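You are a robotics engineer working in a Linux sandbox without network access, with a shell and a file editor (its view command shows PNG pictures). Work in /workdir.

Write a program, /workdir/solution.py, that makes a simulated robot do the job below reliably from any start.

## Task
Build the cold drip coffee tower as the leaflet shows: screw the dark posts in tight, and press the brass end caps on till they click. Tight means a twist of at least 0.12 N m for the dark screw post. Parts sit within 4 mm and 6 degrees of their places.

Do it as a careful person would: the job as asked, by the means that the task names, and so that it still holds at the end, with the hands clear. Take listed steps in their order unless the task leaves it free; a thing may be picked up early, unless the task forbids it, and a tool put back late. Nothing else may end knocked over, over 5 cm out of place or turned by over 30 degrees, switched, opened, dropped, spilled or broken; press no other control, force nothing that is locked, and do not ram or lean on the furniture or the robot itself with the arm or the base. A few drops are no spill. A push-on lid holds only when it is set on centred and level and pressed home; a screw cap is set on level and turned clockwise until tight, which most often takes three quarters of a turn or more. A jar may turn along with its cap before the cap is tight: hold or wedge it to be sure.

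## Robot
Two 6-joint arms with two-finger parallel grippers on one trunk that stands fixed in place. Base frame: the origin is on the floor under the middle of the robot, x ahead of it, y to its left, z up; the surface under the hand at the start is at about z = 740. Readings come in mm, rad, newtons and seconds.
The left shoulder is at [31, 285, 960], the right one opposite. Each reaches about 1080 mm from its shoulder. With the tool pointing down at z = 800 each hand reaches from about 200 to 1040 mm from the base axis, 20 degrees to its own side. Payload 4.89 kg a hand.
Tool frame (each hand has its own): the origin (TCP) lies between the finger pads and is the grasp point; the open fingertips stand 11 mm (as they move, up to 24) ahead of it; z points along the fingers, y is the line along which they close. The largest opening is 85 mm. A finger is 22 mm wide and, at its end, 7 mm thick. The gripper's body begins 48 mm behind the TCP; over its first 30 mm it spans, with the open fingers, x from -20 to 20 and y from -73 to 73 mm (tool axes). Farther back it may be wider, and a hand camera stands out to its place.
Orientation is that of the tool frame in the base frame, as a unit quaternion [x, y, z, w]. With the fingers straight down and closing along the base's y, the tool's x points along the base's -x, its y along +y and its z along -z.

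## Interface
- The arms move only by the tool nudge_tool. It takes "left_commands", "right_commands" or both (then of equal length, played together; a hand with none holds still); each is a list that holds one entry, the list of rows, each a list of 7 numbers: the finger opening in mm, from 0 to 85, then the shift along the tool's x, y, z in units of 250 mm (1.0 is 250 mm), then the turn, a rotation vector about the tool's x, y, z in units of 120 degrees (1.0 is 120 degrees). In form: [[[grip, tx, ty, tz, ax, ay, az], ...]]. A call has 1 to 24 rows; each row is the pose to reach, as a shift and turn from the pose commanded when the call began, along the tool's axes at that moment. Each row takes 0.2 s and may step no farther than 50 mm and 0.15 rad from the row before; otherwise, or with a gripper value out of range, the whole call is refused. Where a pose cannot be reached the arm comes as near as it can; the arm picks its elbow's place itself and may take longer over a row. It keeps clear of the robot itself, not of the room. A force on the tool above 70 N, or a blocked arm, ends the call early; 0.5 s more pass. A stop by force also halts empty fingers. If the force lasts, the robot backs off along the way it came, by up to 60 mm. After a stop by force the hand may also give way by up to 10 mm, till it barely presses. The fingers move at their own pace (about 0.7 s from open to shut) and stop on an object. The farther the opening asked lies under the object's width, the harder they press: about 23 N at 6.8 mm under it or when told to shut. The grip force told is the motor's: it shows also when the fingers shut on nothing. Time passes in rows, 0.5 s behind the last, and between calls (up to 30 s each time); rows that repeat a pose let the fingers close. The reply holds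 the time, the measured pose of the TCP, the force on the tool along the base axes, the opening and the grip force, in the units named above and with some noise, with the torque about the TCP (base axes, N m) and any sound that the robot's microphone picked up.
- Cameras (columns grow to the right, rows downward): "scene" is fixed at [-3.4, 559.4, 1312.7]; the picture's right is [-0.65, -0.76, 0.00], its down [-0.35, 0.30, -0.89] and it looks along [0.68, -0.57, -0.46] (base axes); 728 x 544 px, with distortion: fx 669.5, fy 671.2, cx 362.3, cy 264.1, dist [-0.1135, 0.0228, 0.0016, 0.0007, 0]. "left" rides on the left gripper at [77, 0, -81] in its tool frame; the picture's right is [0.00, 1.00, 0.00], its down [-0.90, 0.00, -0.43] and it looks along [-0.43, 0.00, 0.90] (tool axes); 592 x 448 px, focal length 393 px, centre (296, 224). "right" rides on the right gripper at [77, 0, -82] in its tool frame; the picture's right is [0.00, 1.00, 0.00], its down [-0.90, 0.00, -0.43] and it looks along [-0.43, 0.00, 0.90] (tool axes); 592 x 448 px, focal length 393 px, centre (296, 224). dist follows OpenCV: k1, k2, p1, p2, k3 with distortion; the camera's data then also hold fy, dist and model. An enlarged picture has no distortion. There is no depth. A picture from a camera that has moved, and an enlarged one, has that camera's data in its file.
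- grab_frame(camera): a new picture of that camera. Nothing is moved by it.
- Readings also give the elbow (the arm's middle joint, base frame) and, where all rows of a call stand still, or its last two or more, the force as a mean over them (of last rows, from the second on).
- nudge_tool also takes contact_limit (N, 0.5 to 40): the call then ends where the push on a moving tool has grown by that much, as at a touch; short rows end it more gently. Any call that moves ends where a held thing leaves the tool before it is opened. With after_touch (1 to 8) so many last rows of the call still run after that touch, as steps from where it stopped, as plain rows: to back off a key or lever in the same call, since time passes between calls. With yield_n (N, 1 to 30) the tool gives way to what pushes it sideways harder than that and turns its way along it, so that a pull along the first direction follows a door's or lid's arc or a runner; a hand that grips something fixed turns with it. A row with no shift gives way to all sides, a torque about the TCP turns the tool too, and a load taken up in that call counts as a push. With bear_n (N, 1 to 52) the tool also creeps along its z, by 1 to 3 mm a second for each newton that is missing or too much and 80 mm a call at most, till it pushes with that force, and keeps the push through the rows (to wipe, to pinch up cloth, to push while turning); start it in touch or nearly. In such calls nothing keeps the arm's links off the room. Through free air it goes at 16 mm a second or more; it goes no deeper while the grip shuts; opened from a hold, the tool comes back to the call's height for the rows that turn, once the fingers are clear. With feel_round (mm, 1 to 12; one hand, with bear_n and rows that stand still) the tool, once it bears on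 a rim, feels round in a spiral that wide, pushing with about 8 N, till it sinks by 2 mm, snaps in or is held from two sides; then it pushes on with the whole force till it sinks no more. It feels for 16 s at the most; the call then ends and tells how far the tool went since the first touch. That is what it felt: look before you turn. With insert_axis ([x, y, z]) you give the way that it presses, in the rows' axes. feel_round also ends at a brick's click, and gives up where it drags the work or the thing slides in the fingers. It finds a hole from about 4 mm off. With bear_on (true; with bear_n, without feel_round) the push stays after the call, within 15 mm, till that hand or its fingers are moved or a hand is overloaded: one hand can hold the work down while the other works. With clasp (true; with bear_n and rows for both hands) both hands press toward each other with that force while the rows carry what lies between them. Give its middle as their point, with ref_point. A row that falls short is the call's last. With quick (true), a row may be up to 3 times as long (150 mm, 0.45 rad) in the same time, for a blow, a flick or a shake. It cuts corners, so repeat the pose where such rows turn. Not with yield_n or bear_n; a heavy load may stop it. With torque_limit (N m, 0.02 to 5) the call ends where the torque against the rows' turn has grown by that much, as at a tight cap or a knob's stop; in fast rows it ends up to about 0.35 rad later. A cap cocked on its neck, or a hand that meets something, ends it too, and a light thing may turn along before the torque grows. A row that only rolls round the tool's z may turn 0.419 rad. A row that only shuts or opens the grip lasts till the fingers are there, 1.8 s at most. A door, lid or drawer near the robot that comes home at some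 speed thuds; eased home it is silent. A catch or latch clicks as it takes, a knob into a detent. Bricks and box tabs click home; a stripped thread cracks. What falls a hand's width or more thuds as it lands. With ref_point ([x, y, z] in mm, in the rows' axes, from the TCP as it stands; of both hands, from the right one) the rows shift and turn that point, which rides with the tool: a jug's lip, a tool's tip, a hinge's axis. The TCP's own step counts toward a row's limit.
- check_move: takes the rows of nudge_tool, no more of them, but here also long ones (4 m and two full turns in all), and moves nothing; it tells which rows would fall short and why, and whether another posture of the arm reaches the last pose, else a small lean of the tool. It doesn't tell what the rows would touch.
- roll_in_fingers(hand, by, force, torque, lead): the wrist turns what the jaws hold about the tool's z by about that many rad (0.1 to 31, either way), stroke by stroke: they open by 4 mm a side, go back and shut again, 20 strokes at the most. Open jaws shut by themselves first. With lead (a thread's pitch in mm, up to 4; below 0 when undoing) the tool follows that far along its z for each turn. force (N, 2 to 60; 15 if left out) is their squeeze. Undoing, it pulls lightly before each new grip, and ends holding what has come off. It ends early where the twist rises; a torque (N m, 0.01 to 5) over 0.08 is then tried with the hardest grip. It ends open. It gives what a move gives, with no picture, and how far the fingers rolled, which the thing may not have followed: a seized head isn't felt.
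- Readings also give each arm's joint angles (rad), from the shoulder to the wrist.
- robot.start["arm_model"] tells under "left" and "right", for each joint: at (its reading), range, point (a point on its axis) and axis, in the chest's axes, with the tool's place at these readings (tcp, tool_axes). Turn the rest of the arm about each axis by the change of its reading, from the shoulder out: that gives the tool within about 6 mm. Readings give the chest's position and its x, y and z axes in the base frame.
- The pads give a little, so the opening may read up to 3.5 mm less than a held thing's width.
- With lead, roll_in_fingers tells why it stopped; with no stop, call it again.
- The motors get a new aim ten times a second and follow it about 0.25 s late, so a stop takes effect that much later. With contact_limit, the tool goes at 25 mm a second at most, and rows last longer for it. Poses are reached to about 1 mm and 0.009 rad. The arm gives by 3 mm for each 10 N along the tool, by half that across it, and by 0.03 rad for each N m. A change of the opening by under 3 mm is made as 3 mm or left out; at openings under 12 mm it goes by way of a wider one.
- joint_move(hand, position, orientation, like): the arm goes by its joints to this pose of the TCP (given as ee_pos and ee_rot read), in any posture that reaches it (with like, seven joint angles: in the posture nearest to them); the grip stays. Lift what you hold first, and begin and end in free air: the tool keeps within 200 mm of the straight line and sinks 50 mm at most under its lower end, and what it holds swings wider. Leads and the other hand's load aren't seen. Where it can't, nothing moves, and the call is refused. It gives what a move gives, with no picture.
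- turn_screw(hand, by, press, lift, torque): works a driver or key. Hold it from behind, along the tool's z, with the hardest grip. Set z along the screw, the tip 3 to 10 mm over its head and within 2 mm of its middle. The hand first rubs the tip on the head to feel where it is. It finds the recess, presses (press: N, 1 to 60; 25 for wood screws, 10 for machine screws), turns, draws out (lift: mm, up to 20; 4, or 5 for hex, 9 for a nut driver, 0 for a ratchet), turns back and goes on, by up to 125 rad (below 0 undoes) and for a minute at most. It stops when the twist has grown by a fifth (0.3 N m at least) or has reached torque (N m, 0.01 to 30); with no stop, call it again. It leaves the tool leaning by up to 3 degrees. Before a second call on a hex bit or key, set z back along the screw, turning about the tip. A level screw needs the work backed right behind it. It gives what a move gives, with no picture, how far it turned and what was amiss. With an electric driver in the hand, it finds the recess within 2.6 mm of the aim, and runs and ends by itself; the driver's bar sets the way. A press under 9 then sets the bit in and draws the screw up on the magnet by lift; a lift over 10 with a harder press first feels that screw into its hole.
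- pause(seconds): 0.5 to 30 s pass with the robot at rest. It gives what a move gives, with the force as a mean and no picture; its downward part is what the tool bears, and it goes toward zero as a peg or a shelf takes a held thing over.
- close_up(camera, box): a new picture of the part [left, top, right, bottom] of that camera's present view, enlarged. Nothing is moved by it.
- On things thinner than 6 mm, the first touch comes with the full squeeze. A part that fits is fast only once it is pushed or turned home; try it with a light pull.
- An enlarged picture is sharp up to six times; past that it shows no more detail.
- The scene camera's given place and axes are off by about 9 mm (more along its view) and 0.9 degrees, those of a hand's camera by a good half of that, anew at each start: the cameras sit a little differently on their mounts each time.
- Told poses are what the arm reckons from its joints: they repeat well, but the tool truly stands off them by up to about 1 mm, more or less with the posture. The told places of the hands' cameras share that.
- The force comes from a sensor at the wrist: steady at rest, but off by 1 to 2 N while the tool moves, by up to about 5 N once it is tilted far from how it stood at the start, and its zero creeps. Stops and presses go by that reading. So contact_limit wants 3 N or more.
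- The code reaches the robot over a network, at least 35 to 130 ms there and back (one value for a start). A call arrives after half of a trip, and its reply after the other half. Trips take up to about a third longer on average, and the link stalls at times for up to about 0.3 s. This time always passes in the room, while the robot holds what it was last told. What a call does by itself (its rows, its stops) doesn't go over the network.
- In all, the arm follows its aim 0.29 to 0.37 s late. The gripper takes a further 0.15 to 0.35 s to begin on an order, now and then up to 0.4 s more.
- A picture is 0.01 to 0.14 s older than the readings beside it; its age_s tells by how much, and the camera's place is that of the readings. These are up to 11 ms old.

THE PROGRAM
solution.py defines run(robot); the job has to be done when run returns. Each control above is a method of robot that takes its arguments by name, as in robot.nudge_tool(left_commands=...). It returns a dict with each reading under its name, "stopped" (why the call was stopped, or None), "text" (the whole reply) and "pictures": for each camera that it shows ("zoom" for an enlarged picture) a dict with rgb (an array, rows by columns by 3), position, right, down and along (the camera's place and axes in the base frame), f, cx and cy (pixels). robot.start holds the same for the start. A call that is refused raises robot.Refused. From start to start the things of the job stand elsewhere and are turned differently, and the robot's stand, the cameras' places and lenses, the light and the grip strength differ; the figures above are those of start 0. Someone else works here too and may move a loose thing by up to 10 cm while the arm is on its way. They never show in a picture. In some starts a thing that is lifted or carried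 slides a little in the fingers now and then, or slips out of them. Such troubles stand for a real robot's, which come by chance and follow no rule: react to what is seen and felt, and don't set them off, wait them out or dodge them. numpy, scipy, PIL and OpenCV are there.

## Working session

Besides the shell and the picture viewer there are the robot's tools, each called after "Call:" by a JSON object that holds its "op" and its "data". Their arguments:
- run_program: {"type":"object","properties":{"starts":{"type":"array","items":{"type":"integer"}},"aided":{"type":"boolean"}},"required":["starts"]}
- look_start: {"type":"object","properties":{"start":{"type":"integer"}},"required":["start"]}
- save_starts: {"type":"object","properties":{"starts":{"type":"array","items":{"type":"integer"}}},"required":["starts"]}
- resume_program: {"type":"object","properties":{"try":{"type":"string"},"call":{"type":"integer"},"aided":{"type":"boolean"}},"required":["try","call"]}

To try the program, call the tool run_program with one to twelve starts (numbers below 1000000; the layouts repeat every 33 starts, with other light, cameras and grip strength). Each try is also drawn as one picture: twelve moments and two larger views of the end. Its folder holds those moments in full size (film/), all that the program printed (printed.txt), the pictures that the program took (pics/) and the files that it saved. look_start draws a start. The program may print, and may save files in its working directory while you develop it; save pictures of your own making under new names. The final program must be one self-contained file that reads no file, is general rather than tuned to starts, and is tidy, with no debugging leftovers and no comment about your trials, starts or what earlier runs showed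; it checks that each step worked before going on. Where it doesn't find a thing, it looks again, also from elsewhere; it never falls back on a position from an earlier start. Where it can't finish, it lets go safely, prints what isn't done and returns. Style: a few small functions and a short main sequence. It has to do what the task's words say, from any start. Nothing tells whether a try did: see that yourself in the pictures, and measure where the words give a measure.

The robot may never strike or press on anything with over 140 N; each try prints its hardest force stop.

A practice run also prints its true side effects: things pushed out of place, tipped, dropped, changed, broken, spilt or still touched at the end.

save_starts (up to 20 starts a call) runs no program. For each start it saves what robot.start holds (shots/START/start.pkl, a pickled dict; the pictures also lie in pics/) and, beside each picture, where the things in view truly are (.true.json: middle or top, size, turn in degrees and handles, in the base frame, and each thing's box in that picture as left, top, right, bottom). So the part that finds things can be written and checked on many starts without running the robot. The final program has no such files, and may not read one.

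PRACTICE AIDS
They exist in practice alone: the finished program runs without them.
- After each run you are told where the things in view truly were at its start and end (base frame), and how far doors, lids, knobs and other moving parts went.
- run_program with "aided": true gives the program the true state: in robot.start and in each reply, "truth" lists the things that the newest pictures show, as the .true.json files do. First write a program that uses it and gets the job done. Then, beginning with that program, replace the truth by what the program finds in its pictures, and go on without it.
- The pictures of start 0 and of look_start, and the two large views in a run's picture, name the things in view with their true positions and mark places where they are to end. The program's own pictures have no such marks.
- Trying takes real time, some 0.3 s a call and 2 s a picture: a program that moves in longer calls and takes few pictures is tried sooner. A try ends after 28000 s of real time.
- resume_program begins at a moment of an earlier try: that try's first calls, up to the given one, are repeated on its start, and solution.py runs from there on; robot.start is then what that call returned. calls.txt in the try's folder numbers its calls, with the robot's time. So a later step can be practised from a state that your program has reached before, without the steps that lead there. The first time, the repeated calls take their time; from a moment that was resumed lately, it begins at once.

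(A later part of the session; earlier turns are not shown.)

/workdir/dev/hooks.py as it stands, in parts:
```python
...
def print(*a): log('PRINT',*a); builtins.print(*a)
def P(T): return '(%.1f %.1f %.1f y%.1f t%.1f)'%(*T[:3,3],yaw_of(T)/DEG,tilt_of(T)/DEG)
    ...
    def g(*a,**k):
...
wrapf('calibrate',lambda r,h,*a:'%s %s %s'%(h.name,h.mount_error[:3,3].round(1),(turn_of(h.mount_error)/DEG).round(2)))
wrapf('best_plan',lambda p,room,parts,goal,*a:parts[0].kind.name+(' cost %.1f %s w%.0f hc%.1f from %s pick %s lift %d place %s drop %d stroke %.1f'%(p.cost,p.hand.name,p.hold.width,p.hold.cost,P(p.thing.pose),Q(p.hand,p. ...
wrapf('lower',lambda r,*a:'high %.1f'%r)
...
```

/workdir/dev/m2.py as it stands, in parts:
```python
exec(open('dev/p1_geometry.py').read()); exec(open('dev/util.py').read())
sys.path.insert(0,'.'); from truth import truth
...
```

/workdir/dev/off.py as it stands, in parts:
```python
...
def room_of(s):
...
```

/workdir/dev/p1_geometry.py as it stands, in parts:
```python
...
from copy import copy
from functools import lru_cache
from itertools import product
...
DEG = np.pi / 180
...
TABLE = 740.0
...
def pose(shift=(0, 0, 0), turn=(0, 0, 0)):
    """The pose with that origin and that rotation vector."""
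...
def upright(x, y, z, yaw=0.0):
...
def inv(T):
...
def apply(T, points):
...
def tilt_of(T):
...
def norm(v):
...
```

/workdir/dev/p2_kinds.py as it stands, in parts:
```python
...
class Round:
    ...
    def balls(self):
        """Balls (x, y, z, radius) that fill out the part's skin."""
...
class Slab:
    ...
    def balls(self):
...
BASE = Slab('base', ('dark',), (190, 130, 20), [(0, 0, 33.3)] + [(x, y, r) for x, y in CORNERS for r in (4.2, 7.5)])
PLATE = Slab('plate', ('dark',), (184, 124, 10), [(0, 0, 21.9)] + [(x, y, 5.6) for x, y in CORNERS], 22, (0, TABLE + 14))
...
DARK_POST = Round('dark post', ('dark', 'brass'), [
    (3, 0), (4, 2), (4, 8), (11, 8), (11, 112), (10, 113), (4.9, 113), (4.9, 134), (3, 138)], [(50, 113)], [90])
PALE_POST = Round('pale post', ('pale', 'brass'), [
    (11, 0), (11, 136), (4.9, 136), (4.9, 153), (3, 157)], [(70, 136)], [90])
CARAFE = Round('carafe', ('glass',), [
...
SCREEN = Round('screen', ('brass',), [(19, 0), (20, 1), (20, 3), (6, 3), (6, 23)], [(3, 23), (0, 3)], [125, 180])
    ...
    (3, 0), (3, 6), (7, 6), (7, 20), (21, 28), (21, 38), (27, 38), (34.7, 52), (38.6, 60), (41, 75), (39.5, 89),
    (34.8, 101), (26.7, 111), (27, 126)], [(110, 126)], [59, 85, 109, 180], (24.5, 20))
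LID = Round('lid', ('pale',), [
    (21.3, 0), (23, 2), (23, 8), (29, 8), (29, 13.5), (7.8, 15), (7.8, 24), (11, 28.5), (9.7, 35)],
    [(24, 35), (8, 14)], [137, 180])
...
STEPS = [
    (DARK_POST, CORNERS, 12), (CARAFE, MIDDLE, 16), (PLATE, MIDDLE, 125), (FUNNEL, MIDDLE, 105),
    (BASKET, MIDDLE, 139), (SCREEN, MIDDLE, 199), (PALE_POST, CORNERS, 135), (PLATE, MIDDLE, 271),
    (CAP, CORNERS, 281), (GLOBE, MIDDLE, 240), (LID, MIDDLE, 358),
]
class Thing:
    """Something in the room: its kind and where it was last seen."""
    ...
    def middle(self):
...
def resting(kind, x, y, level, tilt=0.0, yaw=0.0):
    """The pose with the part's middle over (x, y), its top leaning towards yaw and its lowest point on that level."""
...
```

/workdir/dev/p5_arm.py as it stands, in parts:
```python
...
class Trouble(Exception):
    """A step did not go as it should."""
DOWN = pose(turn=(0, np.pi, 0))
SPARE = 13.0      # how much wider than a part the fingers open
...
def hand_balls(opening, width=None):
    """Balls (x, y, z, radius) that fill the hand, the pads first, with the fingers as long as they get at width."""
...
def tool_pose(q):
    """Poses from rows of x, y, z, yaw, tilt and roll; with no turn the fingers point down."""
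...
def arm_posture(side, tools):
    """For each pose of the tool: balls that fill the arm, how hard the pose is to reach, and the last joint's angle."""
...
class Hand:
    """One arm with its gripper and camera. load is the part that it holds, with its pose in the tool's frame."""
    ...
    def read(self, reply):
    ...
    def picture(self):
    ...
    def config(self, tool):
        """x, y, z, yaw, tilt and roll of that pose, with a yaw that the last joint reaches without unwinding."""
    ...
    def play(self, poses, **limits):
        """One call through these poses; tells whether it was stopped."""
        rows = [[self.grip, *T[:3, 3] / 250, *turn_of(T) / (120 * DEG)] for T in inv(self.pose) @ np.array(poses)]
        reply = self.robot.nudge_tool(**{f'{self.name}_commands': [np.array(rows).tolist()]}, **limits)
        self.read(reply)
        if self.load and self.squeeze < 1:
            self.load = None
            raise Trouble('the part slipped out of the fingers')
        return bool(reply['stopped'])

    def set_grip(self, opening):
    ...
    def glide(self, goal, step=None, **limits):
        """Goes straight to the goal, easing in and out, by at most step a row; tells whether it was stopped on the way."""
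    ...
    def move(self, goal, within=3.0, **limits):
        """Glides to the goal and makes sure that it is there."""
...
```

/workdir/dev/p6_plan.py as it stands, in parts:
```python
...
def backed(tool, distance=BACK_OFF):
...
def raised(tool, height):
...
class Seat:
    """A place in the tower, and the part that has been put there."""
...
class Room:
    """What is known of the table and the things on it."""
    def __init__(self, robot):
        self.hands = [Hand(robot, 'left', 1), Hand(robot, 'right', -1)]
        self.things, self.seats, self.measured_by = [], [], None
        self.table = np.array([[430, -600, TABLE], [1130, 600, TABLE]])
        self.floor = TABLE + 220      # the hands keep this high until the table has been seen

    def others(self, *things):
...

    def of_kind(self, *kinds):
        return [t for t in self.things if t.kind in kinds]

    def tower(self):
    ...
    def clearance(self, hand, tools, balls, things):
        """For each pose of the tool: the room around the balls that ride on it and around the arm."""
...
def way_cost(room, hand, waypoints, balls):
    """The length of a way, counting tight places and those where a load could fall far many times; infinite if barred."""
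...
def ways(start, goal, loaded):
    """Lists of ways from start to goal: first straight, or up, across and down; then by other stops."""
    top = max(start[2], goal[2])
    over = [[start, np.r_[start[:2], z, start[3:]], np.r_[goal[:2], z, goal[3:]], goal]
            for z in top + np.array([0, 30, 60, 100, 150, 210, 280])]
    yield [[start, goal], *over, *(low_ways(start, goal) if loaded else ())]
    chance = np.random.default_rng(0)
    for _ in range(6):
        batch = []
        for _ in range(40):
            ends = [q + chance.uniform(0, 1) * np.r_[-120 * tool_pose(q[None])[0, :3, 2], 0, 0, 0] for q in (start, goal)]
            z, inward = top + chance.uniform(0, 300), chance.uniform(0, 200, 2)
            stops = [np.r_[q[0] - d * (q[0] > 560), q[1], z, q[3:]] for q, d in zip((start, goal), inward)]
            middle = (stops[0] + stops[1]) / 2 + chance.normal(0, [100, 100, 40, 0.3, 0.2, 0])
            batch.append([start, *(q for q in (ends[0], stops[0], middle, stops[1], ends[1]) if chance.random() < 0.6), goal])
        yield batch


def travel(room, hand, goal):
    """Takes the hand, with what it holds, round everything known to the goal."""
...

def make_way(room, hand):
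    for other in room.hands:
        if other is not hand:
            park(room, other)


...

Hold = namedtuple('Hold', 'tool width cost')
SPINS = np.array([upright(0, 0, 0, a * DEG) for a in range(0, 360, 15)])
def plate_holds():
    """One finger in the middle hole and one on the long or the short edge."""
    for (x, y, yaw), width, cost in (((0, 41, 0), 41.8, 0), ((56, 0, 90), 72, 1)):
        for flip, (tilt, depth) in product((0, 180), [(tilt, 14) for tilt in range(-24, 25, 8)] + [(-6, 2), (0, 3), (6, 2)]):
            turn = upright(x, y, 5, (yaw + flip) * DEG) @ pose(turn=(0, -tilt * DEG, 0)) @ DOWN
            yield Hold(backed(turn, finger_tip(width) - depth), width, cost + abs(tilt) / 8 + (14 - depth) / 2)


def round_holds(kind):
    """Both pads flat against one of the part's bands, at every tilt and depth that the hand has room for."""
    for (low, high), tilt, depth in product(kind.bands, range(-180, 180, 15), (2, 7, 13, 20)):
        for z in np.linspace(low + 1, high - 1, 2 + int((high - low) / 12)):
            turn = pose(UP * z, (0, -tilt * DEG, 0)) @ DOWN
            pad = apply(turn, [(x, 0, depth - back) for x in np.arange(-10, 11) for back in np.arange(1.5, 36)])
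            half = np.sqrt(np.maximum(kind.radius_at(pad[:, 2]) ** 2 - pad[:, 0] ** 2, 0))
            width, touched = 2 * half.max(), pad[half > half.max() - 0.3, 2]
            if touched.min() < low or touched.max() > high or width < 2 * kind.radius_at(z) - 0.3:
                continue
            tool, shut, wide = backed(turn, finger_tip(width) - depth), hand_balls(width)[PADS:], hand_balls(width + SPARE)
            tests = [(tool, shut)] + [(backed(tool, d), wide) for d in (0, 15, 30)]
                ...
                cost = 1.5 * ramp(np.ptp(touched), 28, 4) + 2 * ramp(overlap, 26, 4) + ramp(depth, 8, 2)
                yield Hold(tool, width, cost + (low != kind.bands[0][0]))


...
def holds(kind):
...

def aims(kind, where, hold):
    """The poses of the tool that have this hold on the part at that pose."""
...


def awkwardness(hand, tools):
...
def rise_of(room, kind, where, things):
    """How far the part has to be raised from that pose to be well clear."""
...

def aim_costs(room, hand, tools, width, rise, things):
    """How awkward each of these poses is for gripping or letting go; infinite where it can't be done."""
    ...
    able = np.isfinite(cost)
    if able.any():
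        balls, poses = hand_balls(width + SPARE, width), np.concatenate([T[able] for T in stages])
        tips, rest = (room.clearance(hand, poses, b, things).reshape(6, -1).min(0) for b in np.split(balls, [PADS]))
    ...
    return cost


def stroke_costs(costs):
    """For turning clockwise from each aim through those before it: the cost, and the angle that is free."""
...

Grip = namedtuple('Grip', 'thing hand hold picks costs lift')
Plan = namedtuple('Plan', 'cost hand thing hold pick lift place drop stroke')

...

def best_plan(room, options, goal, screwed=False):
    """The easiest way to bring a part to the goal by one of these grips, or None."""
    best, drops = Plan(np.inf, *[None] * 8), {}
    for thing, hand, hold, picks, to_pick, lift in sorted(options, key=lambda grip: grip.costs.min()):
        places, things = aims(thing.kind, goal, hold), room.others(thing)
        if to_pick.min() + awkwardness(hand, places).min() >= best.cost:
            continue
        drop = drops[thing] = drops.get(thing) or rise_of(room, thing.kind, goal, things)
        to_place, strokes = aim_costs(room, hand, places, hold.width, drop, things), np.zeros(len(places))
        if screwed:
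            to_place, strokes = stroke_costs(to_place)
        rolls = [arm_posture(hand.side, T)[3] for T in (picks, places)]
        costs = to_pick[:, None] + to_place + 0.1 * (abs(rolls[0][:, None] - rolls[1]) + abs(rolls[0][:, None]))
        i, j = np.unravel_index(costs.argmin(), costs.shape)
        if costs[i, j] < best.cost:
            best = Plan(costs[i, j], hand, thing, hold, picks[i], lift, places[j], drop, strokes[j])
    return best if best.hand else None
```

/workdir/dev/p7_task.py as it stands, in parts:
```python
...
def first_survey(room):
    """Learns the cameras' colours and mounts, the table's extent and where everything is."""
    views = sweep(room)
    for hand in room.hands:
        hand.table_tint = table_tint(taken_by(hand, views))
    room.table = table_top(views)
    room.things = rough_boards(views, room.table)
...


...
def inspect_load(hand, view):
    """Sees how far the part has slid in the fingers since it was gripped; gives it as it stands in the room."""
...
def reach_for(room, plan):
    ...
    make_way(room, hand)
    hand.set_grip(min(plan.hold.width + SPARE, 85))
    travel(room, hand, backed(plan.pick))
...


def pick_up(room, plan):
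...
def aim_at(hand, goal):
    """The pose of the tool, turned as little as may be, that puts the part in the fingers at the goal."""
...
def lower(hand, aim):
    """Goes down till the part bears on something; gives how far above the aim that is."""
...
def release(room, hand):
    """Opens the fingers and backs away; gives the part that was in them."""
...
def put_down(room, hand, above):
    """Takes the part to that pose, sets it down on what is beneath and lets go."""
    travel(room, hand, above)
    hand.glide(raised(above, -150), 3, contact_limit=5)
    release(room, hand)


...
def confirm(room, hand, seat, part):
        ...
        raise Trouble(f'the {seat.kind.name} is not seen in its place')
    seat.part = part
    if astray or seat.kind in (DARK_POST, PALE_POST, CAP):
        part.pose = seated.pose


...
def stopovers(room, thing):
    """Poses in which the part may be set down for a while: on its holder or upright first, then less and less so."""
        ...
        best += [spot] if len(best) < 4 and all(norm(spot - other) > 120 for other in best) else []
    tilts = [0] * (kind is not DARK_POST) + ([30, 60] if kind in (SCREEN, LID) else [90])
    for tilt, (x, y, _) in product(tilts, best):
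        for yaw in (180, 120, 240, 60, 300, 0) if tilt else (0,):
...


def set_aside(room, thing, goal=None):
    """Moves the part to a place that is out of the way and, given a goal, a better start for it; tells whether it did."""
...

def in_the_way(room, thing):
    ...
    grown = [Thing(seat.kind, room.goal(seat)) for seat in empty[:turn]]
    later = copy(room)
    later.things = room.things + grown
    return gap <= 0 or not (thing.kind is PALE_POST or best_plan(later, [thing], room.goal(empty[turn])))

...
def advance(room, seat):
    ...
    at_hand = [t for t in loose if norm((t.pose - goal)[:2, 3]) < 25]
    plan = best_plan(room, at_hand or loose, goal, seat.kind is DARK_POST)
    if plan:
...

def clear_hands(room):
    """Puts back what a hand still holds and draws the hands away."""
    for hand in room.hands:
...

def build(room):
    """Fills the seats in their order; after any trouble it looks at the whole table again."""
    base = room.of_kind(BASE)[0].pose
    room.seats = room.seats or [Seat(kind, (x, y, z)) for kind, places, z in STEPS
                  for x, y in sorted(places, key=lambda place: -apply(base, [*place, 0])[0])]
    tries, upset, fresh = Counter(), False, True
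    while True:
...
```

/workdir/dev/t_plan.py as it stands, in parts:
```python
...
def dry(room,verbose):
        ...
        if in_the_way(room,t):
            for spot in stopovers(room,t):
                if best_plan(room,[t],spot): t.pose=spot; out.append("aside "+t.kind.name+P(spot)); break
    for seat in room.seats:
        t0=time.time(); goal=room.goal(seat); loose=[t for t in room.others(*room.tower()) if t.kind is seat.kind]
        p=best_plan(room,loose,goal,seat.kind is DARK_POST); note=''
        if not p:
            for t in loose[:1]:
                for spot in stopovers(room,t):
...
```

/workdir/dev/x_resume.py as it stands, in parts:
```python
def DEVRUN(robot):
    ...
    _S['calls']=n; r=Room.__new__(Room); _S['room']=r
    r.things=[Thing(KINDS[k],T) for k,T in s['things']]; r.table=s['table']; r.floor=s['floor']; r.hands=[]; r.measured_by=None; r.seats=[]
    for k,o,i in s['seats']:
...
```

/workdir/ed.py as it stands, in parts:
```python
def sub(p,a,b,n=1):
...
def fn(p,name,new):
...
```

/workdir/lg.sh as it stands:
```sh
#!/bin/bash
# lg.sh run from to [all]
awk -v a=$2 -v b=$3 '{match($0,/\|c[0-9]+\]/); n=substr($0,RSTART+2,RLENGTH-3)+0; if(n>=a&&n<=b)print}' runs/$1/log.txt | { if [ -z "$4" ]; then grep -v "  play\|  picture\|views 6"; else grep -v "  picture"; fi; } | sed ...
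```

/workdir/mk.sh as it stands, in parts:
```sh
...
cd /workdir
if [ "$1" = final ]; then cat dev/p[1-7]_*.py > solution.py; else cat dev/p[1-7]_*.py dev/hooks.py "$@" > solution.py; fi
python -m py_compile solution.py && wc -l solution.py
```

```bash
cd /workdir; python - <<'E'
from ed import *
sub('p1_geometry.py',"from functools import lru_cache","from functools import cached_property, lru_cache")
sub('p6_plan.py',"Grip = namedtuple('Grip', 'thing hand hold picks costs lift')\n",'''class Grip:
    """One hold of one hand on a part as it lies; picks are the poses of the tool that have it."""

    def __init__(self, room, thing, lift, hand, hold):
        self.room, self.thing, self.lift, self.hand, self.hold = room, thing, lift, hand, hold
        self.picks = aims(thing.kind, thing.pose, hold)
        self.least = hold.cost + awkwardness(hand, self.picks).min()

    @cached_property
    def costs(self):
        things = self.room.others(self.thing)
        return self.hold.cost + aim_costs(self.room, self.hand, self.picks, self.hold.width, self.lift, things)


''')
fn('p6_plan.py','grips','''
def grips(room, *parts):
    """All ways to take one of the parts, those that promise most first."""
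    lifts = [rise_of(room, part.kind, part.pose, room.others(part)) for part in parts]
    options = [Grip(room, part, lift, hand, hold)
               for part, lift in zip(parts, lifts) for hand, hold in product(room.hands, holds(part.kind))]
    return sorted((grip for grip in options if grip.least < np.inf), key=lambda grip: grip.least)
''')
fn('p6_plan.py','best_plan','''
def best_plan(room, options, goal, screwed=False):
    """The easiest way to bring a part to the goal by one of these grips, or None."""
    best, drop = Plan(np.inf, *[None] * 8), None
    for grip in options:
        hand, hold, kind, things = grip.hand, grip.hold, grip.thing.kind, room.others(grip.thing)
        places = aims(kind, goal, hold)
        least = awkwardness(hand, places).min() + 1.1 * screwed
        if grip.least + least >= best.cost or grip.costs.min() + least >= best.cost:
            continue
        drop = drop or rise_of(room, kind, goal, things)
        to_place, strokes = aim_costs(room, hand, places, hold.width, drop, things), np.zeros(len(places))
        if screwed:
            to_place, strokes = stroke_costs(to_place)
        rolls = [arm_posture(hand.side, T)[3] for T in (grip.picks, places)]
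        costs = grip.costs[:, None] + to_place + 0.1 * (abs(rolls[0][:, None] - rolls[1]) + abs(rolls[0][:, None]))
        i, j = np.unravel_index(costs.argmin(), costs.shape)
        if costs[i, j] < best.cost:
            best = Plan(costs[i, j], hand, grip.thing, hold, grip.picks[i], grip.lift, places[j], drop, strokes[j])
    return best if best.hand else None
''')
fn('p7_task.py','set_aside','''
def way_aside(room, thing, goal):
    """A plan and a pose that put the part out of the way and, given a goal, make a better start for it; or None."""
    options, later = grips(room, thing), copy(room)
    later.things = room.others(thing)
    for spot in stopovers(room, thing) if thing.kind is not PLATE else ():
        plan = best_plan(room, options, spot)
        if plan and (goal is None or tilt_of(spot) < tilt_of(thing.pose) - 1
                     or best_plan(later, grips(later, Thing(thing.kind, spot)), goal, thing.kind is DARK_POST)):
            return plan, spot


def set_aside(room, thing, goal=None):
    """Moves the part to such a pose; tells whether there was one."""
    plan, spot = way_aside(room, thing, goal) or (None, None)
    if plan:
        pick_up(room, plan)
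        travel(room, plan.hand, raised(plan.place, plan.drop))
        inspect_load(plan.hand, plan.hand.picture())
        aim = aim_at(plan.hand, spot)
        plan.hand.move(raised(aim, plan.drop), 1.0, step=6)
        lower(plan.hand, aim)
        release(room, plan.hand)
    return bool(plan)
''')
sub('p7_task.py',"best_plan(later, [thing], room.goal(empty[turn]))","best_plan(later, grips(later, thing), room.goal(empty[turn]))")
sub('p7_task.py',"best_plan(room, at_hand or loose, goal,","best_plan(room, grips(room, *(at_hand or loose)), goal,")
sub('hooks.py',"lambda p,room,parts,goal,*a:parts[0].kind.name+(","lambda p,room,parts,goal,*a:(parts[0].thing.kind.name if parts else '')+(")
s=open('dev/t_plan.py').read()
s=s.replace("""            for spot in stopovers(room,t):
                if best_plan(room,[t],spot): t.pose=spot; out.append("aside "+t.kind.name+P(spot)); break
""","""            w=way_aside(room,t,None)
            if w: t.pose=w[1]
            out.append("aside "+t.kind.name+(P(w[1]) if w else ' NONE'))
""").replace("best_plan(room,loose,goal","best_plan(room,grips(room,*loose),goal")
a=s.index("            for t in loose[:1]:"); b=s.index("        if not p:\n            out")
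s=s[:a]+"""            w=way_aside(room,loose[0],goal)
            if w: loose[0].pose=w[1]; note='R'; p=best_plan(room,grips(room,loose[0]),goal,seat.kind is DARK_POST)
"""+s[b:]
open('dev/t_plan.py','w').write(s)
E
cat > dev/t_drop.py <<'E'
exec(open('/workdir/dev/off.py').read())
def fake_move(h,goal,*a,**k): h.pose=goal
Hand.move=fake_move
def stage(l,k):
    room=room_of(pickle.load(open(f'worlds/{l}.pkl','rb'))); base=room.of_kind(BASE)[0].pose
    room.seats=[Seat(kind,(x,y,z)) for kind,places,z in STEPS for x,y in sorted(places,key=lambda place:-apply(base,[*place,0])[0])]
    for h in room.hands: h.pose=upright(450,450*h.side,1150)@DOWN; h.width=85
    for s in room.seats[:k]:
        s.part=[t for t in room.others(*room.tower()) if t.kind is s.kind][0]; s.part.pose=room.goal(s)
    return room,room.seats[k]
def carry(room,p):
    h=p.hand; make_way(room,h); h.width=p.hold.width+SPARE; travel(room,h,backed(p.pick))
    room.things.remove(p.thing); h.load=Thing(p.thing.kind,inv(p.hold.tool)); h.width=p.hold.width; h.pose=raised(p.pick,p.lift)
    try: travel(room,h,raised(p.place,p.drop))
    finally: room.things.append(p.thing); h.load=None
    h.pose=backed(p.place)
def case(seed,only=None):
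    r=np.random.default_rng(seed); l=r.choice(W); k=r.choice(only) if only else r.integers(19); room,seat=stage(l,k); kind=seat.kind
    t=[t for t in room.others(*room.tower()) if t.kind is kind][0]; goal=room.goal(seat)
    for _ in range(500):
        a=r.uniform(); xy=t.middle[:2]*a+goal[:2,3]*(1-a)+r.normal(0,70,2); tilt=r.choice(kind.tilts[1:] or [0])
        T=resting(kind,*xy,TABLE,tilt*DEG,r.uniform(-np.pi,np.pi)); b=Thing(kind,T).balls()
        if 445<xy[0]<1050 and min((o.gap(b[:,:3])-b[:,3]).min() for o in room.others(t))>1: break
    t.pose=T
    return l,k,room,seat,t,goal,tilt
W=[0,1,2,4,10,15,20]
if __name__=='__main__':
  only=[int(x) for x in sys.argv[3:]]
  for seed in range(int(sys.argv[1]),int(sys.argv[2])):
    l,k,room,seat,t,goal,tilt=case(seed,only); kind=seat.kind; t0=time.time(); m=t.middle; yaw=np.arctan2(t.pose[1,2],t.pose[0,2])/DEG; out=''
    gap=min((o.gap(t.balls()[:,:3])-t.balls()[:,3]).min() for o in room.others(t)); ng=None
    try:
      for _ in range(4):
        p=best_plan(room,grips(room,t),goal,kind is DARK_POST)
        if p: carry(room,p); out+=' ok%.0f'%p.cost; break
        w=way_aside(room,t,goal)
        if not w: out+=' FAIL grips %d'%sum(np.isfinite(g.costs.min()) for g in grips(room,t)); break
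        carry(room,w[0]); t.pose=w[1]; out+=' >%.0f'%(tilt_of(w[1])/DEG)
    except Trouble as e: out+=' FAIL way'
    print(seed,'L%d'%l,kind.name,tilt,'(%.0f %.0f y%.0f) gap %.0f'%(*m[:2],yaw,gap),out,'%.0fs'%(time.time()-t0),flush=True)
E
(python dev/t_drop.py 0 45 > /tmp/d1.txt & python dev/t_drop.py 45 90 > /tmp/d2.txt; wait); cat /tmp/d1.txt /tmp/d2.txt > /tmp/d.txt; grep -c FAIL /tmp/d.txt; grep FAIL /tmp/d.txt; grep -v FAIL /tmp/d.txt | sed 's/^[0-9]* L[0-9]* //; s/(.*gap [0-9]*//' | sort | tr '\n' '|'
```

```text
17
3 L15 dark post 90 (844 99 y-179) gap 1  FAIL grips 0 20s
9 L2 cap 146 (573 164 y150) gap 30  >90 FAIL way 4s
10 L15 globe 109 (884 37 y164) gap 39  FAIL way 7s
32 L20 dark post 90 (992 296 y119) gap 10  FAIL grips 0 8s
33 L20 screen 180 (735 -284 y-51) gap 25  FAIL grips 66 4s
36 L2 dark post 90 (862 -35 y77) gap 5  FAIL grips 0 15s
44 L10 dark post 90 (953 -33 y-80) gap 17  FAIL grips 0 11s
45 L20 pale post 90 (937 40 y-142) gap 13  FAIL grips 0 19s
53 L15 dark post 90 (704 298 y-75) gap 8  FAIL grips 0 22s
57 L0 pale post 90 (858 132 y-97) gap 6  FAIL grips 0 20s
65 L1 dark post 90 (1019 -94 y106) gap 84  FAIL grips 0 6s
69 L0 pale post 90 (853 -37 y-177) gap 7  FAIL grips 0 19s
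75 L10 carafe 90 (899 -606 y-36) gap 15  FAIL grips 123 26s
82 L15 globe 180 (677 133 y-142) gap 4  FAIL grips 0 0s
86 L20 pale post 90 (834 86 y-119) gap 3  FAIL grips 0 22s
87 L10 pale post 90 (973 -19 y-88) gap 1  FAIL grips 0 14s
89 L20 pale post 90 (1004 141 y-144) gap 10  FAIL grips 0 11s
basket 180   >90 ok4 11s|basket 180   >90 ok4 5s|basket 180   >90 ok5 4s|basket 180   >90 ok5 4s|basket 180   >90 ok5 5s|basket 90   ok4 3s|basket 90   ok5 2s|cap 146   >90 ok7 4s|cap 146   >90 ok7 5s|cap 146   >90 ok7 7s|cap 146   >90 ok7 8s|cap 180   >90 ok7 3s|cap 180   >90 ok7 3s|cap 180   >90 ok7 4s|cap 180   >90 ok7 4s|cap 180   >90 ok7 4s|cap 180   >90 ok7 4s|cap 180   >90 ok7 4s|cap 180   >90 ok7 5s|cap 180   >90 ok7 5s|cap 180   >90 ok7 5s|cap 180   >90 ok7 6s|cap 86   >90 ok7 9s|cap 86   ok6 2s|cap 86   ok7 2s|cap 86   ok7 3s|cap 86   ok7 4s|cap 86   ok8 3s|carafe 101   >0 ok1 3s|carafe 101   >0 ok1 4s|carafe 180   >90 >0 ok1 4s|carafe 180   >90 >0 ok1 6s|carafe 180   >90 >0 ok5 6s|dark post 90   >90 ok7 7s|dark post 90   >90 ok8 16s|dark post 90   >90 ok9 10s|dark post 90   >90 ok9 12s|dark post 90   ok7 2s|dark post 90   ok7 3s|funnel 180   >90 >90 ok3 9s|funnel 180   >90 ok3 9s|funnel 53   ok1 1s|funnel 53   ok1 2s|funnel 53   ok1 3s|funnel 92   ok3 1s|funnel 92   ok6 4s|globe 85   ok9 2s|pale post 90   >90 ok4 10s|pale post 90   >90 ok4 12s|pale post 90   >90 ok4 13s|pale post 90   >90 ok4 14s|pale post 90   >90 ok4 18s|pale post 90   >90 ok4 7s|pale post 90   >90 ok5 11s|pale post 90   >90 ok5 14s|pale post 90   >90 ok5 7s|pale post 90   ok4 1s|pale post 90   ok4 3s|pale post 90   ok5 2s|pale post 90   ok5 3s|pale post 90   ok6 3s|pale post 90   ok6 4s|plate 0   ok8 1s|plate 0   ok8 1s|plate 0   ok8 2s|plate 0   ok8 2s|plate 0   ok8 2s|plate 0   ok8 4s|plate 0   ok8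 4s|plate 0   ok9 1s|plate 0 -10  ok10 4s|plate 0 -10  ok9 1s|screen 125   >30 ok4 3s|
```

```bash
cd /workdir; cat > dev/t_b.py <<'E'
__name__='x'
exec(open('/workdir/dev/t_drop.py').read())
def Q(h,T): q=h.config(T); return '(%.0f %.0f %.0f y%.0f t%.0f r%.0f)'%(*q[:3],*q[3:]/DEG)
_tr=travel
def travel(room,h,goal):
    try: _tr(room,h,goal)
    except Trouble:
        balls = np.vstack([hand_balls(h.width)] + ([h.load.balls()] if h.load else []))
        print('  no way',h.name,bool(h.load),Q(h,h.pose),Q(h,goal),room.clearance(h,np.array([h.pose,goal]),balls,room.things),arm_posture(h.side,np.array([h.pose,goal]))[2:]); raise
for seed in (9,10):
    l,k,room,seat,t,goal,tilt=case(seed); kind=seat.kind
    try:
      for _ in range(4):
        p=best_plan(room,grips(room,t),goal,kind is DARK_POST)
        if p: print('direct',Q(p.hand,p.pick),Q(p.hand,p.place)); carry(room,p); break
        w=way_aside(room,t,goal); p=w[0]; print('aside',Q(p.hand,p.pick),Q(p.hand,p.place))
        carry(room,w[0]); t.pose=w[1]
    except Trouble: pass
for seed in (33,75):
    l,k,room,seat,t,goal,tilt=case(seed); G=[g for g in grips(room,t) if np.isfinite(g.costs.min())]
    print(t.kind.name,sorted({(g.hand.name[0],round(np.arctan2(-g.hold.tool[0,2],-g.hold.tool[2,2])/DEG)) for g in G}))
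E
python dev/t_b.py
```

```text
aside (566 168 779 y-30 t41 r0) (571 330 772 y-0 t-15 r0)
direct (535 330 770 y180 t-30 r0) (734 25 1052 y41 t60 r0)
  no way right False (450 -450 1150 y0 t0 r0) (500 330 831 y180 t-30 r0) [40.          9.72865543] (array([0.        , 0.04786195]), array([0.42643114, 2.20565258]))
aside (828 56 778 y-19 t4 r-14) (579 -438 791 y52 t-13 r-31)
  no way left True (828 56 813 y-19 t4 r-14) (579 -438 826 y52 t-13 r-31) [25.64736199 21.27386574] (array([0.        , 0.37372546]), array([-0.1305924 ,  1.87305625]))
screen [('l', -150), ('l', -135), ('l', 150), ('r', -165), ('r', -150), ('r', -135), ('r', -120), ('r', 135), ('r', 150), ('r', 165), ('r', 180)]
carafe [('r', -135), ('r', -120), ('r', -105), ('r', -90), ('r', -75), ('r', 90), ('r', 105), ('r', 120), ('r', 135)]
```

```bash
cd /workdir; python - <<'E'
from ed import *
sub('p2_kinds.py',"[(50, 113)], [90])","[(50, 113), (8, 55)], [90])")
sub('p2_kinds.py',"[(70, 136)], [90])","[(70, 136), (0, 75)], [90])")
sub('p2_kinds.py',"[(110, 126)], [59, 85, 109, 180]","[(110, 126), (28, 38), (6, 20)], [59, 85, 109, 180]")
sub('p6_plan.py',"Hold = namedtuple('Hold', 'tool width cost')","Hold = namedtuple('Hold', 'tool width opening cost')")
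sub('p6_plan.py',"depth), width, cost + abs(tilt)","depth), width, width + SPARE, cost + abs(tilt)")
sub('p6_plan.py',"""                yield Hold(tool, width, cost + (low != kind.bands[0][0]))
""","""                cost += 2 * (low != kind.bands[0][0])
                yield Hold(tool, width, width + SPARE, cost)
                if depth == 7:
                    yield Hold(tool, width, width + SPARE / 2, cost + 4)
""")
sub('p6_plan.py',"def aim_costs(room, hand, tools, width, rise, things):","def aim_costs(room, hand, tools, hold, rise, things):")
sub('p6_plan.py',"hand_balls(width + SPARE, width), np","hand_balls(hold.opening, hold.width), np")
sub('p6_plan.py',"self.picks, self.hold.width, self.lift","self.picks, self.hold, self.lift")
sub('p6_plan.py',"places, hold.width, drop","places, hold, drop")
sub('p7_task.py',"hand.set_grip(min(plan.hold.width + SPARE, 85))","hand.set_grip(min(plan.hold.opening, 85))")
sub('p6_plan.py',"""            for z in top + np.array([0, 30, 60, 100, 150, 210, 280])]""","""            for z in [*top + np.array([0, 30, 60, 100, 150, 210, 280]), *np.arange(goal[2] + 60, top - 30, 70)]]""")
fn('p6_plan.py','travel','''
def route(room, hand, goal):
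    """The stops by which the hand, with what it holds, gets round everything known to the goal; or None."""
    balls = np.vstack([hand_balls(hand.width)] + ([hand.load.balls()] if hand.load else []))
    best, best_cost = None, np.inf
    for batch in ways(hand.config(hand.pose), hand.config(goal), hand.load):
        for way in batch:
            way = [way[0]] + [b for a, b in zip(way, way[1:]) if norm(b - a) > 0.01]
            cost = way_cost(room, hand, way, balls) if len(way) > 1 else 0
            best, best_cost = (way, cost) if cost < best_cost else (best, best_cost)
        if best_cost < 170:
            break
    return best


def travel(room, hand, goal):
    stops = route(room, hand, goal)
    if stops is None:
        raise Trouble(f'the {hand.name} hand has no free way')
    for stop in stops[1:]:
        hand.move(tool_pose(stop[None])[0], 5.0)
''')
sub('p6_plan.py','''def best_plan(room, options, goal, screwed=False):
    """The easiest way to bring a part to the goal by one of these grips, or None."""''','''def easiest(room, options, goal, screwed):
    """The easiest pair of a grip and a pose for letting go at the goal, or None."""''')
open('dev/p6_plan.py','a').write('''

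def has_ways(room, plan):
    """Whether the hand finds its way to the part, and with the part to the goal."""
    empty, full = copy(plan.hand), copy(plan.hand)
    empty.width = plan.hold.opening
    full.width, full.pose, full.load = plan.hold.width, raised(plan.pick, plan.lift), Thing(plan.thing.kind, inv(plan.hold.tool))
    return route(room, empty, backed(plan.pick)) and route(room.having(room.others(plan.thing)), full, raised(plan.place, plan.drop))


def best_plan(room, options, goal, screwed=False):
    """The easiest way to bring a part to the goal by one of these grips, or None."""
    for _ in range(4):
        plan = easiest(room, options, goal, screwed)
        if plan is None or has_ways(room, plan):
            return plan
        options = [grip for grip in options if grip.hand is not plan.hand or not alike(grip.hold, plan.hold)]
''')
sub('p6_plan.py',"def aims(kind, where, hold):",'''def alike(hold, other):
    return hold.tool[:3, 2] @ other.tool[:3, 2] > 0.99


def aims(kind, where, hold):''')
sub('p6_plan.py',"    def of_kind(self, *kinds):",'''    def having(self, things):
        """The room as it would be with just these things in it."""
        room = copy(self)
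        room.things = things
        return room

    def of_kind(self, *kinds):''')
sub('p6_plan.py',"        self.things, self.seats, self.measured_by = [], [], None\n","        self.things, self.seats, self.measured_by = [], [], None\n        self.tried = []               # the plans that were begun for the seat in hand\n")
sub('p6_plan.py',"""        self.least = hold.cost + awkwardness(hand, self.picks).min()
""","""        self.cost = hold.cost + sum(0.7 * (plan.hand is hand) * (1 + alike(plan.hold, hold)) for plan in room.tried[1:])
        self.least = self.cost + awkwardness(hand, self.picks).min()
""")
sub('p6_plan.py',"return self.hold.cost + aim_costs(","return self.cost + aim_costs(")
sub('p7_task.py',"""    make_way(room, hand)
    hand.set_grip(min(plan.hold.opening""","""    room.tried.append(plan)
    make_way(room, hand)
    hand.set_grip(min(plan.hold.opening""")
sub('p7_task.py',"    seat.part = part\n    if astray","    seat.part, room.tried = part, []\n    if astray")
sub('p7_task.py',"""    later = copy(room)
    later.things = room.things + grown
""","""    later = room.having(room.things + grown)
""")
fn('p7_task.py','way_aside','''
def way_aside(room, thing, goal):
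    """A plan and a pose that put the part out of the way and, given a goal, make a better start for it; or None."""
    options, later, at_least = grips(room, thing), room.having(room.others(thing)), None
    for spot in stopovers(room, thing) if thing.kind is not PLATE else ():
        plan = best_plan(room, options, spot)
        if plan and (goal is None or tilt_of(spot) < tilt_of(thing.pose) - 0.7
                     or easiest(later, grips(later, Thing(thing.kind, spot)), goal, thing.kind is DARK_POST)):
            return plan, spot
        at_least = at_least or plan and (plan, spot)
    return at_least
''')
sub('p7_task.py',"([30, 60] if kind in (SCREEN, LID) else [90])","[30, 60] * (kind in (SCREEN, LID)) + kind.tilts[1:3]")
sub('p7_task.py',"    for tilt, (x, y, _) in product(tilts, best):","    for tilt, (x, y, _) in product((tilt for tilt in tilts if tilt < 140), best):")
sub('off.py',"r.seats=[]","r.seats=[]; r.tried=[]")
sub('x_resume.py',"r.seats=[]","r.seats=[]; r.tried=[]")
s=open('dev/t_drop.py').read().replace("h.width=p.hold.width+SPARE","h.width=p.hold.opening"); open('dev/t_drop.py','w').write(s)
E
(python dev/t_drop.py 0 45 > /tmp/d1.txt & python dev/t_drop.py 45 90 > /tmp/d2.txt; wait); cat /tmp/d1.txt /tmp/d2.txt > /tmp/d.txt; grep -c FAIL /tmp/d.txt; grep FAIL /tmp/d.txt; grep -v FAIL /tmp/d.txt | grep -v ok;  grep '>.*>' /tmp/d.txt
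```

```text
Still running in the background as job /tmp/bash_jobs.1000/0d7140fac0dc (pid 5229).
```

```bash
sleep 120; cat /tmp/d1.txt /tmp/d2.txt > /tmp/d.txt; wc -l /tmp/d.txt; grep -c FAIL /tmp/d.txt; grep FAIL /tmp/d.txt; grep -v FAIL /tmp/d.txt | grep -v ok;  grep '>.*>' /tmp/d.txt; awk '{print $NF}' /tmp/d.txt | sort -n | tail -12 | tr '\n' ' '
```

```text
90 /tmp/d.txt
11
3 L15 dark post 90 (844 99 y-179) gap 1  FAIL grips 0 35s
4 L15 cap 146 (636 314 y16) gap 30  >86 FAIL way 16s
32 L20 dark post 90 (992 296 y119) gap 10  FAIL grips 0 17s
44 L10 dark post 90 (953 -33 y-80) gap 17  FAIL grips 0 29s
45 L20 pale post 90 (937 40 y-142) gap 13  FAIL grips 0 40s
57 L0 pale post 90 (858 132 y-97) gap 6  FAIL grips 0 47s
65 L1 dark post 90 (1019 -94 y106) gap 84  FAIL grips 0 14s
69 L0 pale post 90 (853 -37 y-177) gap 7  FAIL grips 0 47s
86 L20 pale post 90 (834 86 y-119) gap 3  >90 FAIL way 39s
87 L10 pale post 90 (973 -19 y-88) gap 1  FAIL grips 0 35s
89 L20 pale post 90 (1004 141 y-144) gap 10  FAIL grips 0 24s
30 L0 carafe 180 (911 -229 y33) gap 14  >90 >0 ok1 6s
33 L20 screen 180 (735 -284 y-51) gap 25  >125 >30 ok4 7s
54 L2 carafe 180 (916 -77 y-16) gap 56  >90 >0 ok1 7s
60 L1 funnel 180 (915 -193 y-65) gap 51  >92 >53 ok1 13s
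71 L20 carafe 180 (908 -218 y100) gap 6  >90 >0 ok5 9s
75 L10 carafe 90 (899 -606 y-36) gap 15  >90 >0 ok1 75s
31s 32s 32s 32s 35s 35s 35s 39s 40s 47s 47s 75s 
```

```bash
cd /workdir; sed -i 's/for seed in (9,10):/for seed in (4,86):/; s/for seed in (33,75):/for seed in ():/' dev/t_b.py; python dev/t_b.py
```

```text
aside (639 315 782 y16 t-26 r0) (590 -390 768 y0 t34 r0)
direct (631 -390 771 y0 t-26 r0) (570 -33 1052 y32 t60 r-0)
  no way left False (551 -390 826 y0 t34 r0) (450 450 1150 y0 t0 r0) [23.04178737 40.        ] (array([0.66249406, 0.        ]), array([ 0.91709599, -0.42643114]))
aside (852 117 770 y-119 t30 r0) (584 -448 770 y-60 t30 r-0)
direct (625 -520 770 y-60 t-30 r0) (616 40 1000 y12 t60 r-0)
  no way left False (566 -418 831 y-60 t30 r-0) (450 450 1150 y0 t0 r0) [ 9.91004604 40.        ] (array([0.03335809, 0.        ]), array([-0.15574707, -0.42643114]))
```

```bash
cd /workdir; python - <<'E'
from ed import *
sub('p6_plan.py',"*np.arange(goal[2] + 60, top - 30, 70)]]","*np.arange(low + 60, top - 30, 70)]]")
sub('p6_plan.py',"    top = max(start[2], goal[2])\n","    low, top = sorted([start[2], goal[2]])\n")
sub('p5_arm.py',"""        reply = self.robot.nudge_tool(**{f'{self.name}_commands': [np.array(rows).tolist()]}, **limits)
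""","""        try:
            reply = self.robot.nudge_tool(**{f'{self.name}_commands': [np.array(rows).tolist()]}, **limits)
        except self.robot.Refused as refusal:
            raise Trouble(f'a move was refused ({refusal})')
""")
sub('p7_task.py',"""    base = room.of_kind(BASE)[0].pose
    room.seats = room.seats or [Seat(kind, (x, y, z)) for kind, places, z in STEPS
                  for x, y in sorted(places, key=lambda place: -apply(base, [*place, 0])[0])]
    tries""","""    tries""")
sub('p7_task.py',"def build(room):",'''def seats_on(base):
    """The leaflet's steps, one part at a time; of four like parts the farthest goes in first."""
    return [Seat(kind, (x, y, z)) for kind, places, z in STEPS
            for x, y in sorted(places, key=lambda place: -apply(base.pose, [*place, 0])[0])]


def build(room):''')
fn('p7_task.py','run','''
def withdraw(room):
    """Ends with both hands empty and away from the work, as far as that can be done."""
    for hand in sorted(room.hands, key=lambda h: h.side * h.pose[1, 3]):
        for step in (clear_hand, lambda room, hand: hand.load and put_down(room, hand, hand.pose), park):
            try:
                step(room, hand)
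            except Trouble as trouble:
                print(f'Trouble: {trouble}.')


def run(robot):
    room = Room(robot)
    try:
        first_survey(room)
        room.seats = seats_on(*room.of_kind(BASE))
        build(room)
    except Trouble as trouble:
        print(f'Stopped: {trouble}.')
    withdraw(room)
    missing = [seat.kind.name for seat in room.seats if seat.part not in room.things]
    print('The tower is built.' if room.seats and not missing else f'Not built in: {", ".join(missing) or "any part"}.')
''')
fn('p7_task.py','clear_hands','''
def clear_hand(room, hand):
    """Puts back what the hand still holds and draws it away."""
    if hand.load:
        hand.glide(raised(hand.pose, 40), 6)
        put_down(room, hand, hand.came_from)
    elif room.clearance(hand, hand.pose[None], hand_balls(hand.width), room.things)[0] < 20:
        release(room, hand)
''')
sub('p7_task.py',"                clear_hands(room)\n","                for hand in room.hands:\n                    clear_hand(room, hand)\n")
sub('p7_task.py',"hand.glide(raised(above, -150), 3, contact_limit=5)","hand.glide(raised(above, TABLE - above[2, 3]), 3, contact_limit=5)")
E
./mk.sh; python dev/t_plan.py 4 10 2>&1 | cut -c1-300; grep -n "Refused" -r runs/00*/ --include=*.txt -l | head -3; W=200 ./lg.sh 018_start15 725 745 all | tail -22
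```

```text
1670 solution.py
4 (568.9 -47.4 740.0 y-64.2 t0.0) dar1.4 dar1.4 dar1.4 dar1.2 car0.7 pla0.3 fun0.0 bas2.3 scr3.5 pal0.1 pal0.1 pal0.0 pal0.2 pla0.4 cap2.9 cap2.8 cap2.8 cap2.8 glo2.2 lid2.2 91s
10 (834.9 -78.2 740.0 y12.8 t0.0) dar2.7 dar2.8 dar2.3 dar1.2 car0.8 pla0.5 fun4.6 bas2.3 scr3.6 pal1.8 pal0.8 pal0.8 pal0.2 pla1.7 cap3.6 cap3.6 cap2.9 cap2.9 glo3.1 lid3.2 76s
c725] play l 1 (894.7 5.0 871.5 y-60 t30) err g51 w51.5 sq0 [-0.2, 1.3, 0.8] tw -0.05 
c725] PRINT Trouble: the fingers did not close on the globe.
c726] play l 1 (894.7 5.0 871.4 y-60 t30) err [ 0. 0. -0.1] g64 w64.5 sq0 [-0.3, 1.0, 1.1] tw -0.03 
c727] play l 11 {'contact_limit': 15} (876.6 35.1 931.9 y-60 t30) err [-0.5 -0. -0.2] g64 w64.5 sq0 [-1.0, 0.9, 0.5] tw 0.0 
c728] play l 1 (876.5 35.1 931.9 y-60 t30) err [-0.1 0. 0. ] g85 w85.2 sq0 [-1.0, 0.7, 0.5] tw 0.0 
c729] play l 7 (876.2 35.8 1099.6 y-60 t30) err [-0.3 0.7 -0.1] g85 w85.2 sq0 [-0.1, 0.9, 0.5] tw -0.06 
c730] play l 15 (496.1 366.2 1097.8 y-35 t-9) err [-1.5 -1.5 -1.9] g85 w85.2 sq0 [-0.7, -0.2, 1.1] tw -0.05 
c732] play l 8 (485.7 550.2 1101.1 y0 t-10) err [ 0.2 -0.7 1.4] g85 w85.2 sq0 [-0.6, -0.4, 0.5] tw -0.03 
c734] play l 14 (496.0 74.0 1099.2 y35 t-10) err [-0.6 0.3 -0.5] g85 w85.2 sq0 [-0.9, 0.4, 0.9] tw 0.0 
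c736] play l 13 (707.4 148.0 1098.7 y-35 t-10) err [-0.2 0.3 -1. ] g85 w85.2 sq0 [-0.8, -0.1, 0.9] tw -0.04 
c738] play l 8 (694.9 331.3 1099.7 y-0 t-10) err [-0.6 0.4 0. ] g85 w85.2 sq0 [0.1, -0.2, 1.4] tw -0.04 
c740] play l 8 (707.5 513.8 1099.7 y35 t-10) err [0.9 0.1 0. ] g85 w85.2 sq0 [-1.3, 0.1, 1.0] tw 0.0 
c742] play l 13 (819.9 655.2 1055.5 y-35 t10) err [-0.2 -0.9 -0.4] g85 w85.2 sq0 [-1.0, 0.4, 0.7] tw -0.02 
c744] play l 11 (843.3 331.1 1083.3 y0 t0) err [-0.7 0.2 0.3] g85 w85.2 sq0 [-0.6, 1.3, 0.9] tw -0.03 
```

```bash
cd /workdir; W=200 ./lg.sh 018_start15 715 725 all | tail -16; python dev/v.py 018_start15 0 721 731 >/dev/null 2>&1; grep -n "picture" runs/018_start15/log.txt | awk '$NF>712 && $NF<733'
```

```text
c715] play l 20 {'contact_limit': 14} (584.8 -19.2 1051.2 y29 t0) err [ 0. -0.3 12.7] g0 w22.3 sq35 [-0.7, 0.2, 0.2] tw -0.03 snap ose now lies on the row's line, as far along as the tool got
c715] press_home True 
c716] play l 1 (584.8 -19.2 1052.1 y29 t0) err [0. 0. 0.9] g35 w35.6 sq0 [-0.3, 0.1, 0.9] tw -0.02 
c717] play l 11 {'contact_limit': 15} (584.7 -19.0 1121.8 y29 t0) err [ 0.2 0.6 -0.3] g35 w35.6 sq0 [-0.5, 0.0, 0.3] tw -0.04 
c718] follow base 11 0.77 moved [ 0.3 -0.1 0. ] [ 0. 0. -0.1] (666.2 4.9 740.0 y-15.7 t0.0) TRUE[-1.2 1.1 0. ] t0
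c718] follow cap 1 0.65 moved [-0.5 -0.4 0. ] (584.1 -19.4 1021.0 y-15.5 t0.0) 
c718] install DONE cap (584.8 -19.0 1021.0 y-15.7 t0.0) 
c718] best_plan globe cost 3.3 left w55 hc2.4 from (895.0 2.8 740.0 y0.0 t0.0) pick (893.2 5.8 871.2 y-60 t30) lift 35 place (664.5 8.0 1111.2 y-61 t30) drop 65 stroke 0.0 
c719] play l 1 (584.7 -19.0 1121.8 y29 t-0) err g68 w67.6 sq0 [0.0, 0.4, 0.5] tw -0.04 
c720] play l 16 (875.2 35.7 1122.2 y-60 t30) err [-0.5 -0.5 0.4] g68 w67.6 sq0 [-1.1, 1.0, 0.9] tw 0.0 
c721] play l 7 (876.6 36.3 932.3 y-60 t30) err [0.9 0.1 0.5] g68 w67.6 sq0 [-1.0, 0.5, 1.1] tw 0.02 
c722] follow globe 1 0.43 moved [ 0.7 -0.8 0. ] (895.7 2.0 740.0 y0.0 t0.0) TRUE[-0.7 1. 0. ] t0
c723] play l 4 (882.4 25.4 909.8 y-60 t30) err [-0.2 0.8 -0.3] g68 w67.6 sq0 [-0.5, 1.3, 1.5] tw -0.02 
c724] play l 14 {'contact_limit': 8} (894.7 5.0 871.5 y-60 t30) err [ 0.8 -0.1 0.3] g68 w67.6 sq0 [-0.1, 1.2, 0.6] tw -0.05 
c725] play l 1 (894.7 5.0 871.5 y-60 t30) err g51 w51.5 sq0 [-0.2, 1.3, 0.8] tw -0.05 
c725] PRINT Trouble: the fingers did not close on the globe.
1003:[1085|1912|c718]   picture left 718
1011:[1089|1920|c722]   picture left 722
1022:[1095|1939|c731]   picture left 731
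```

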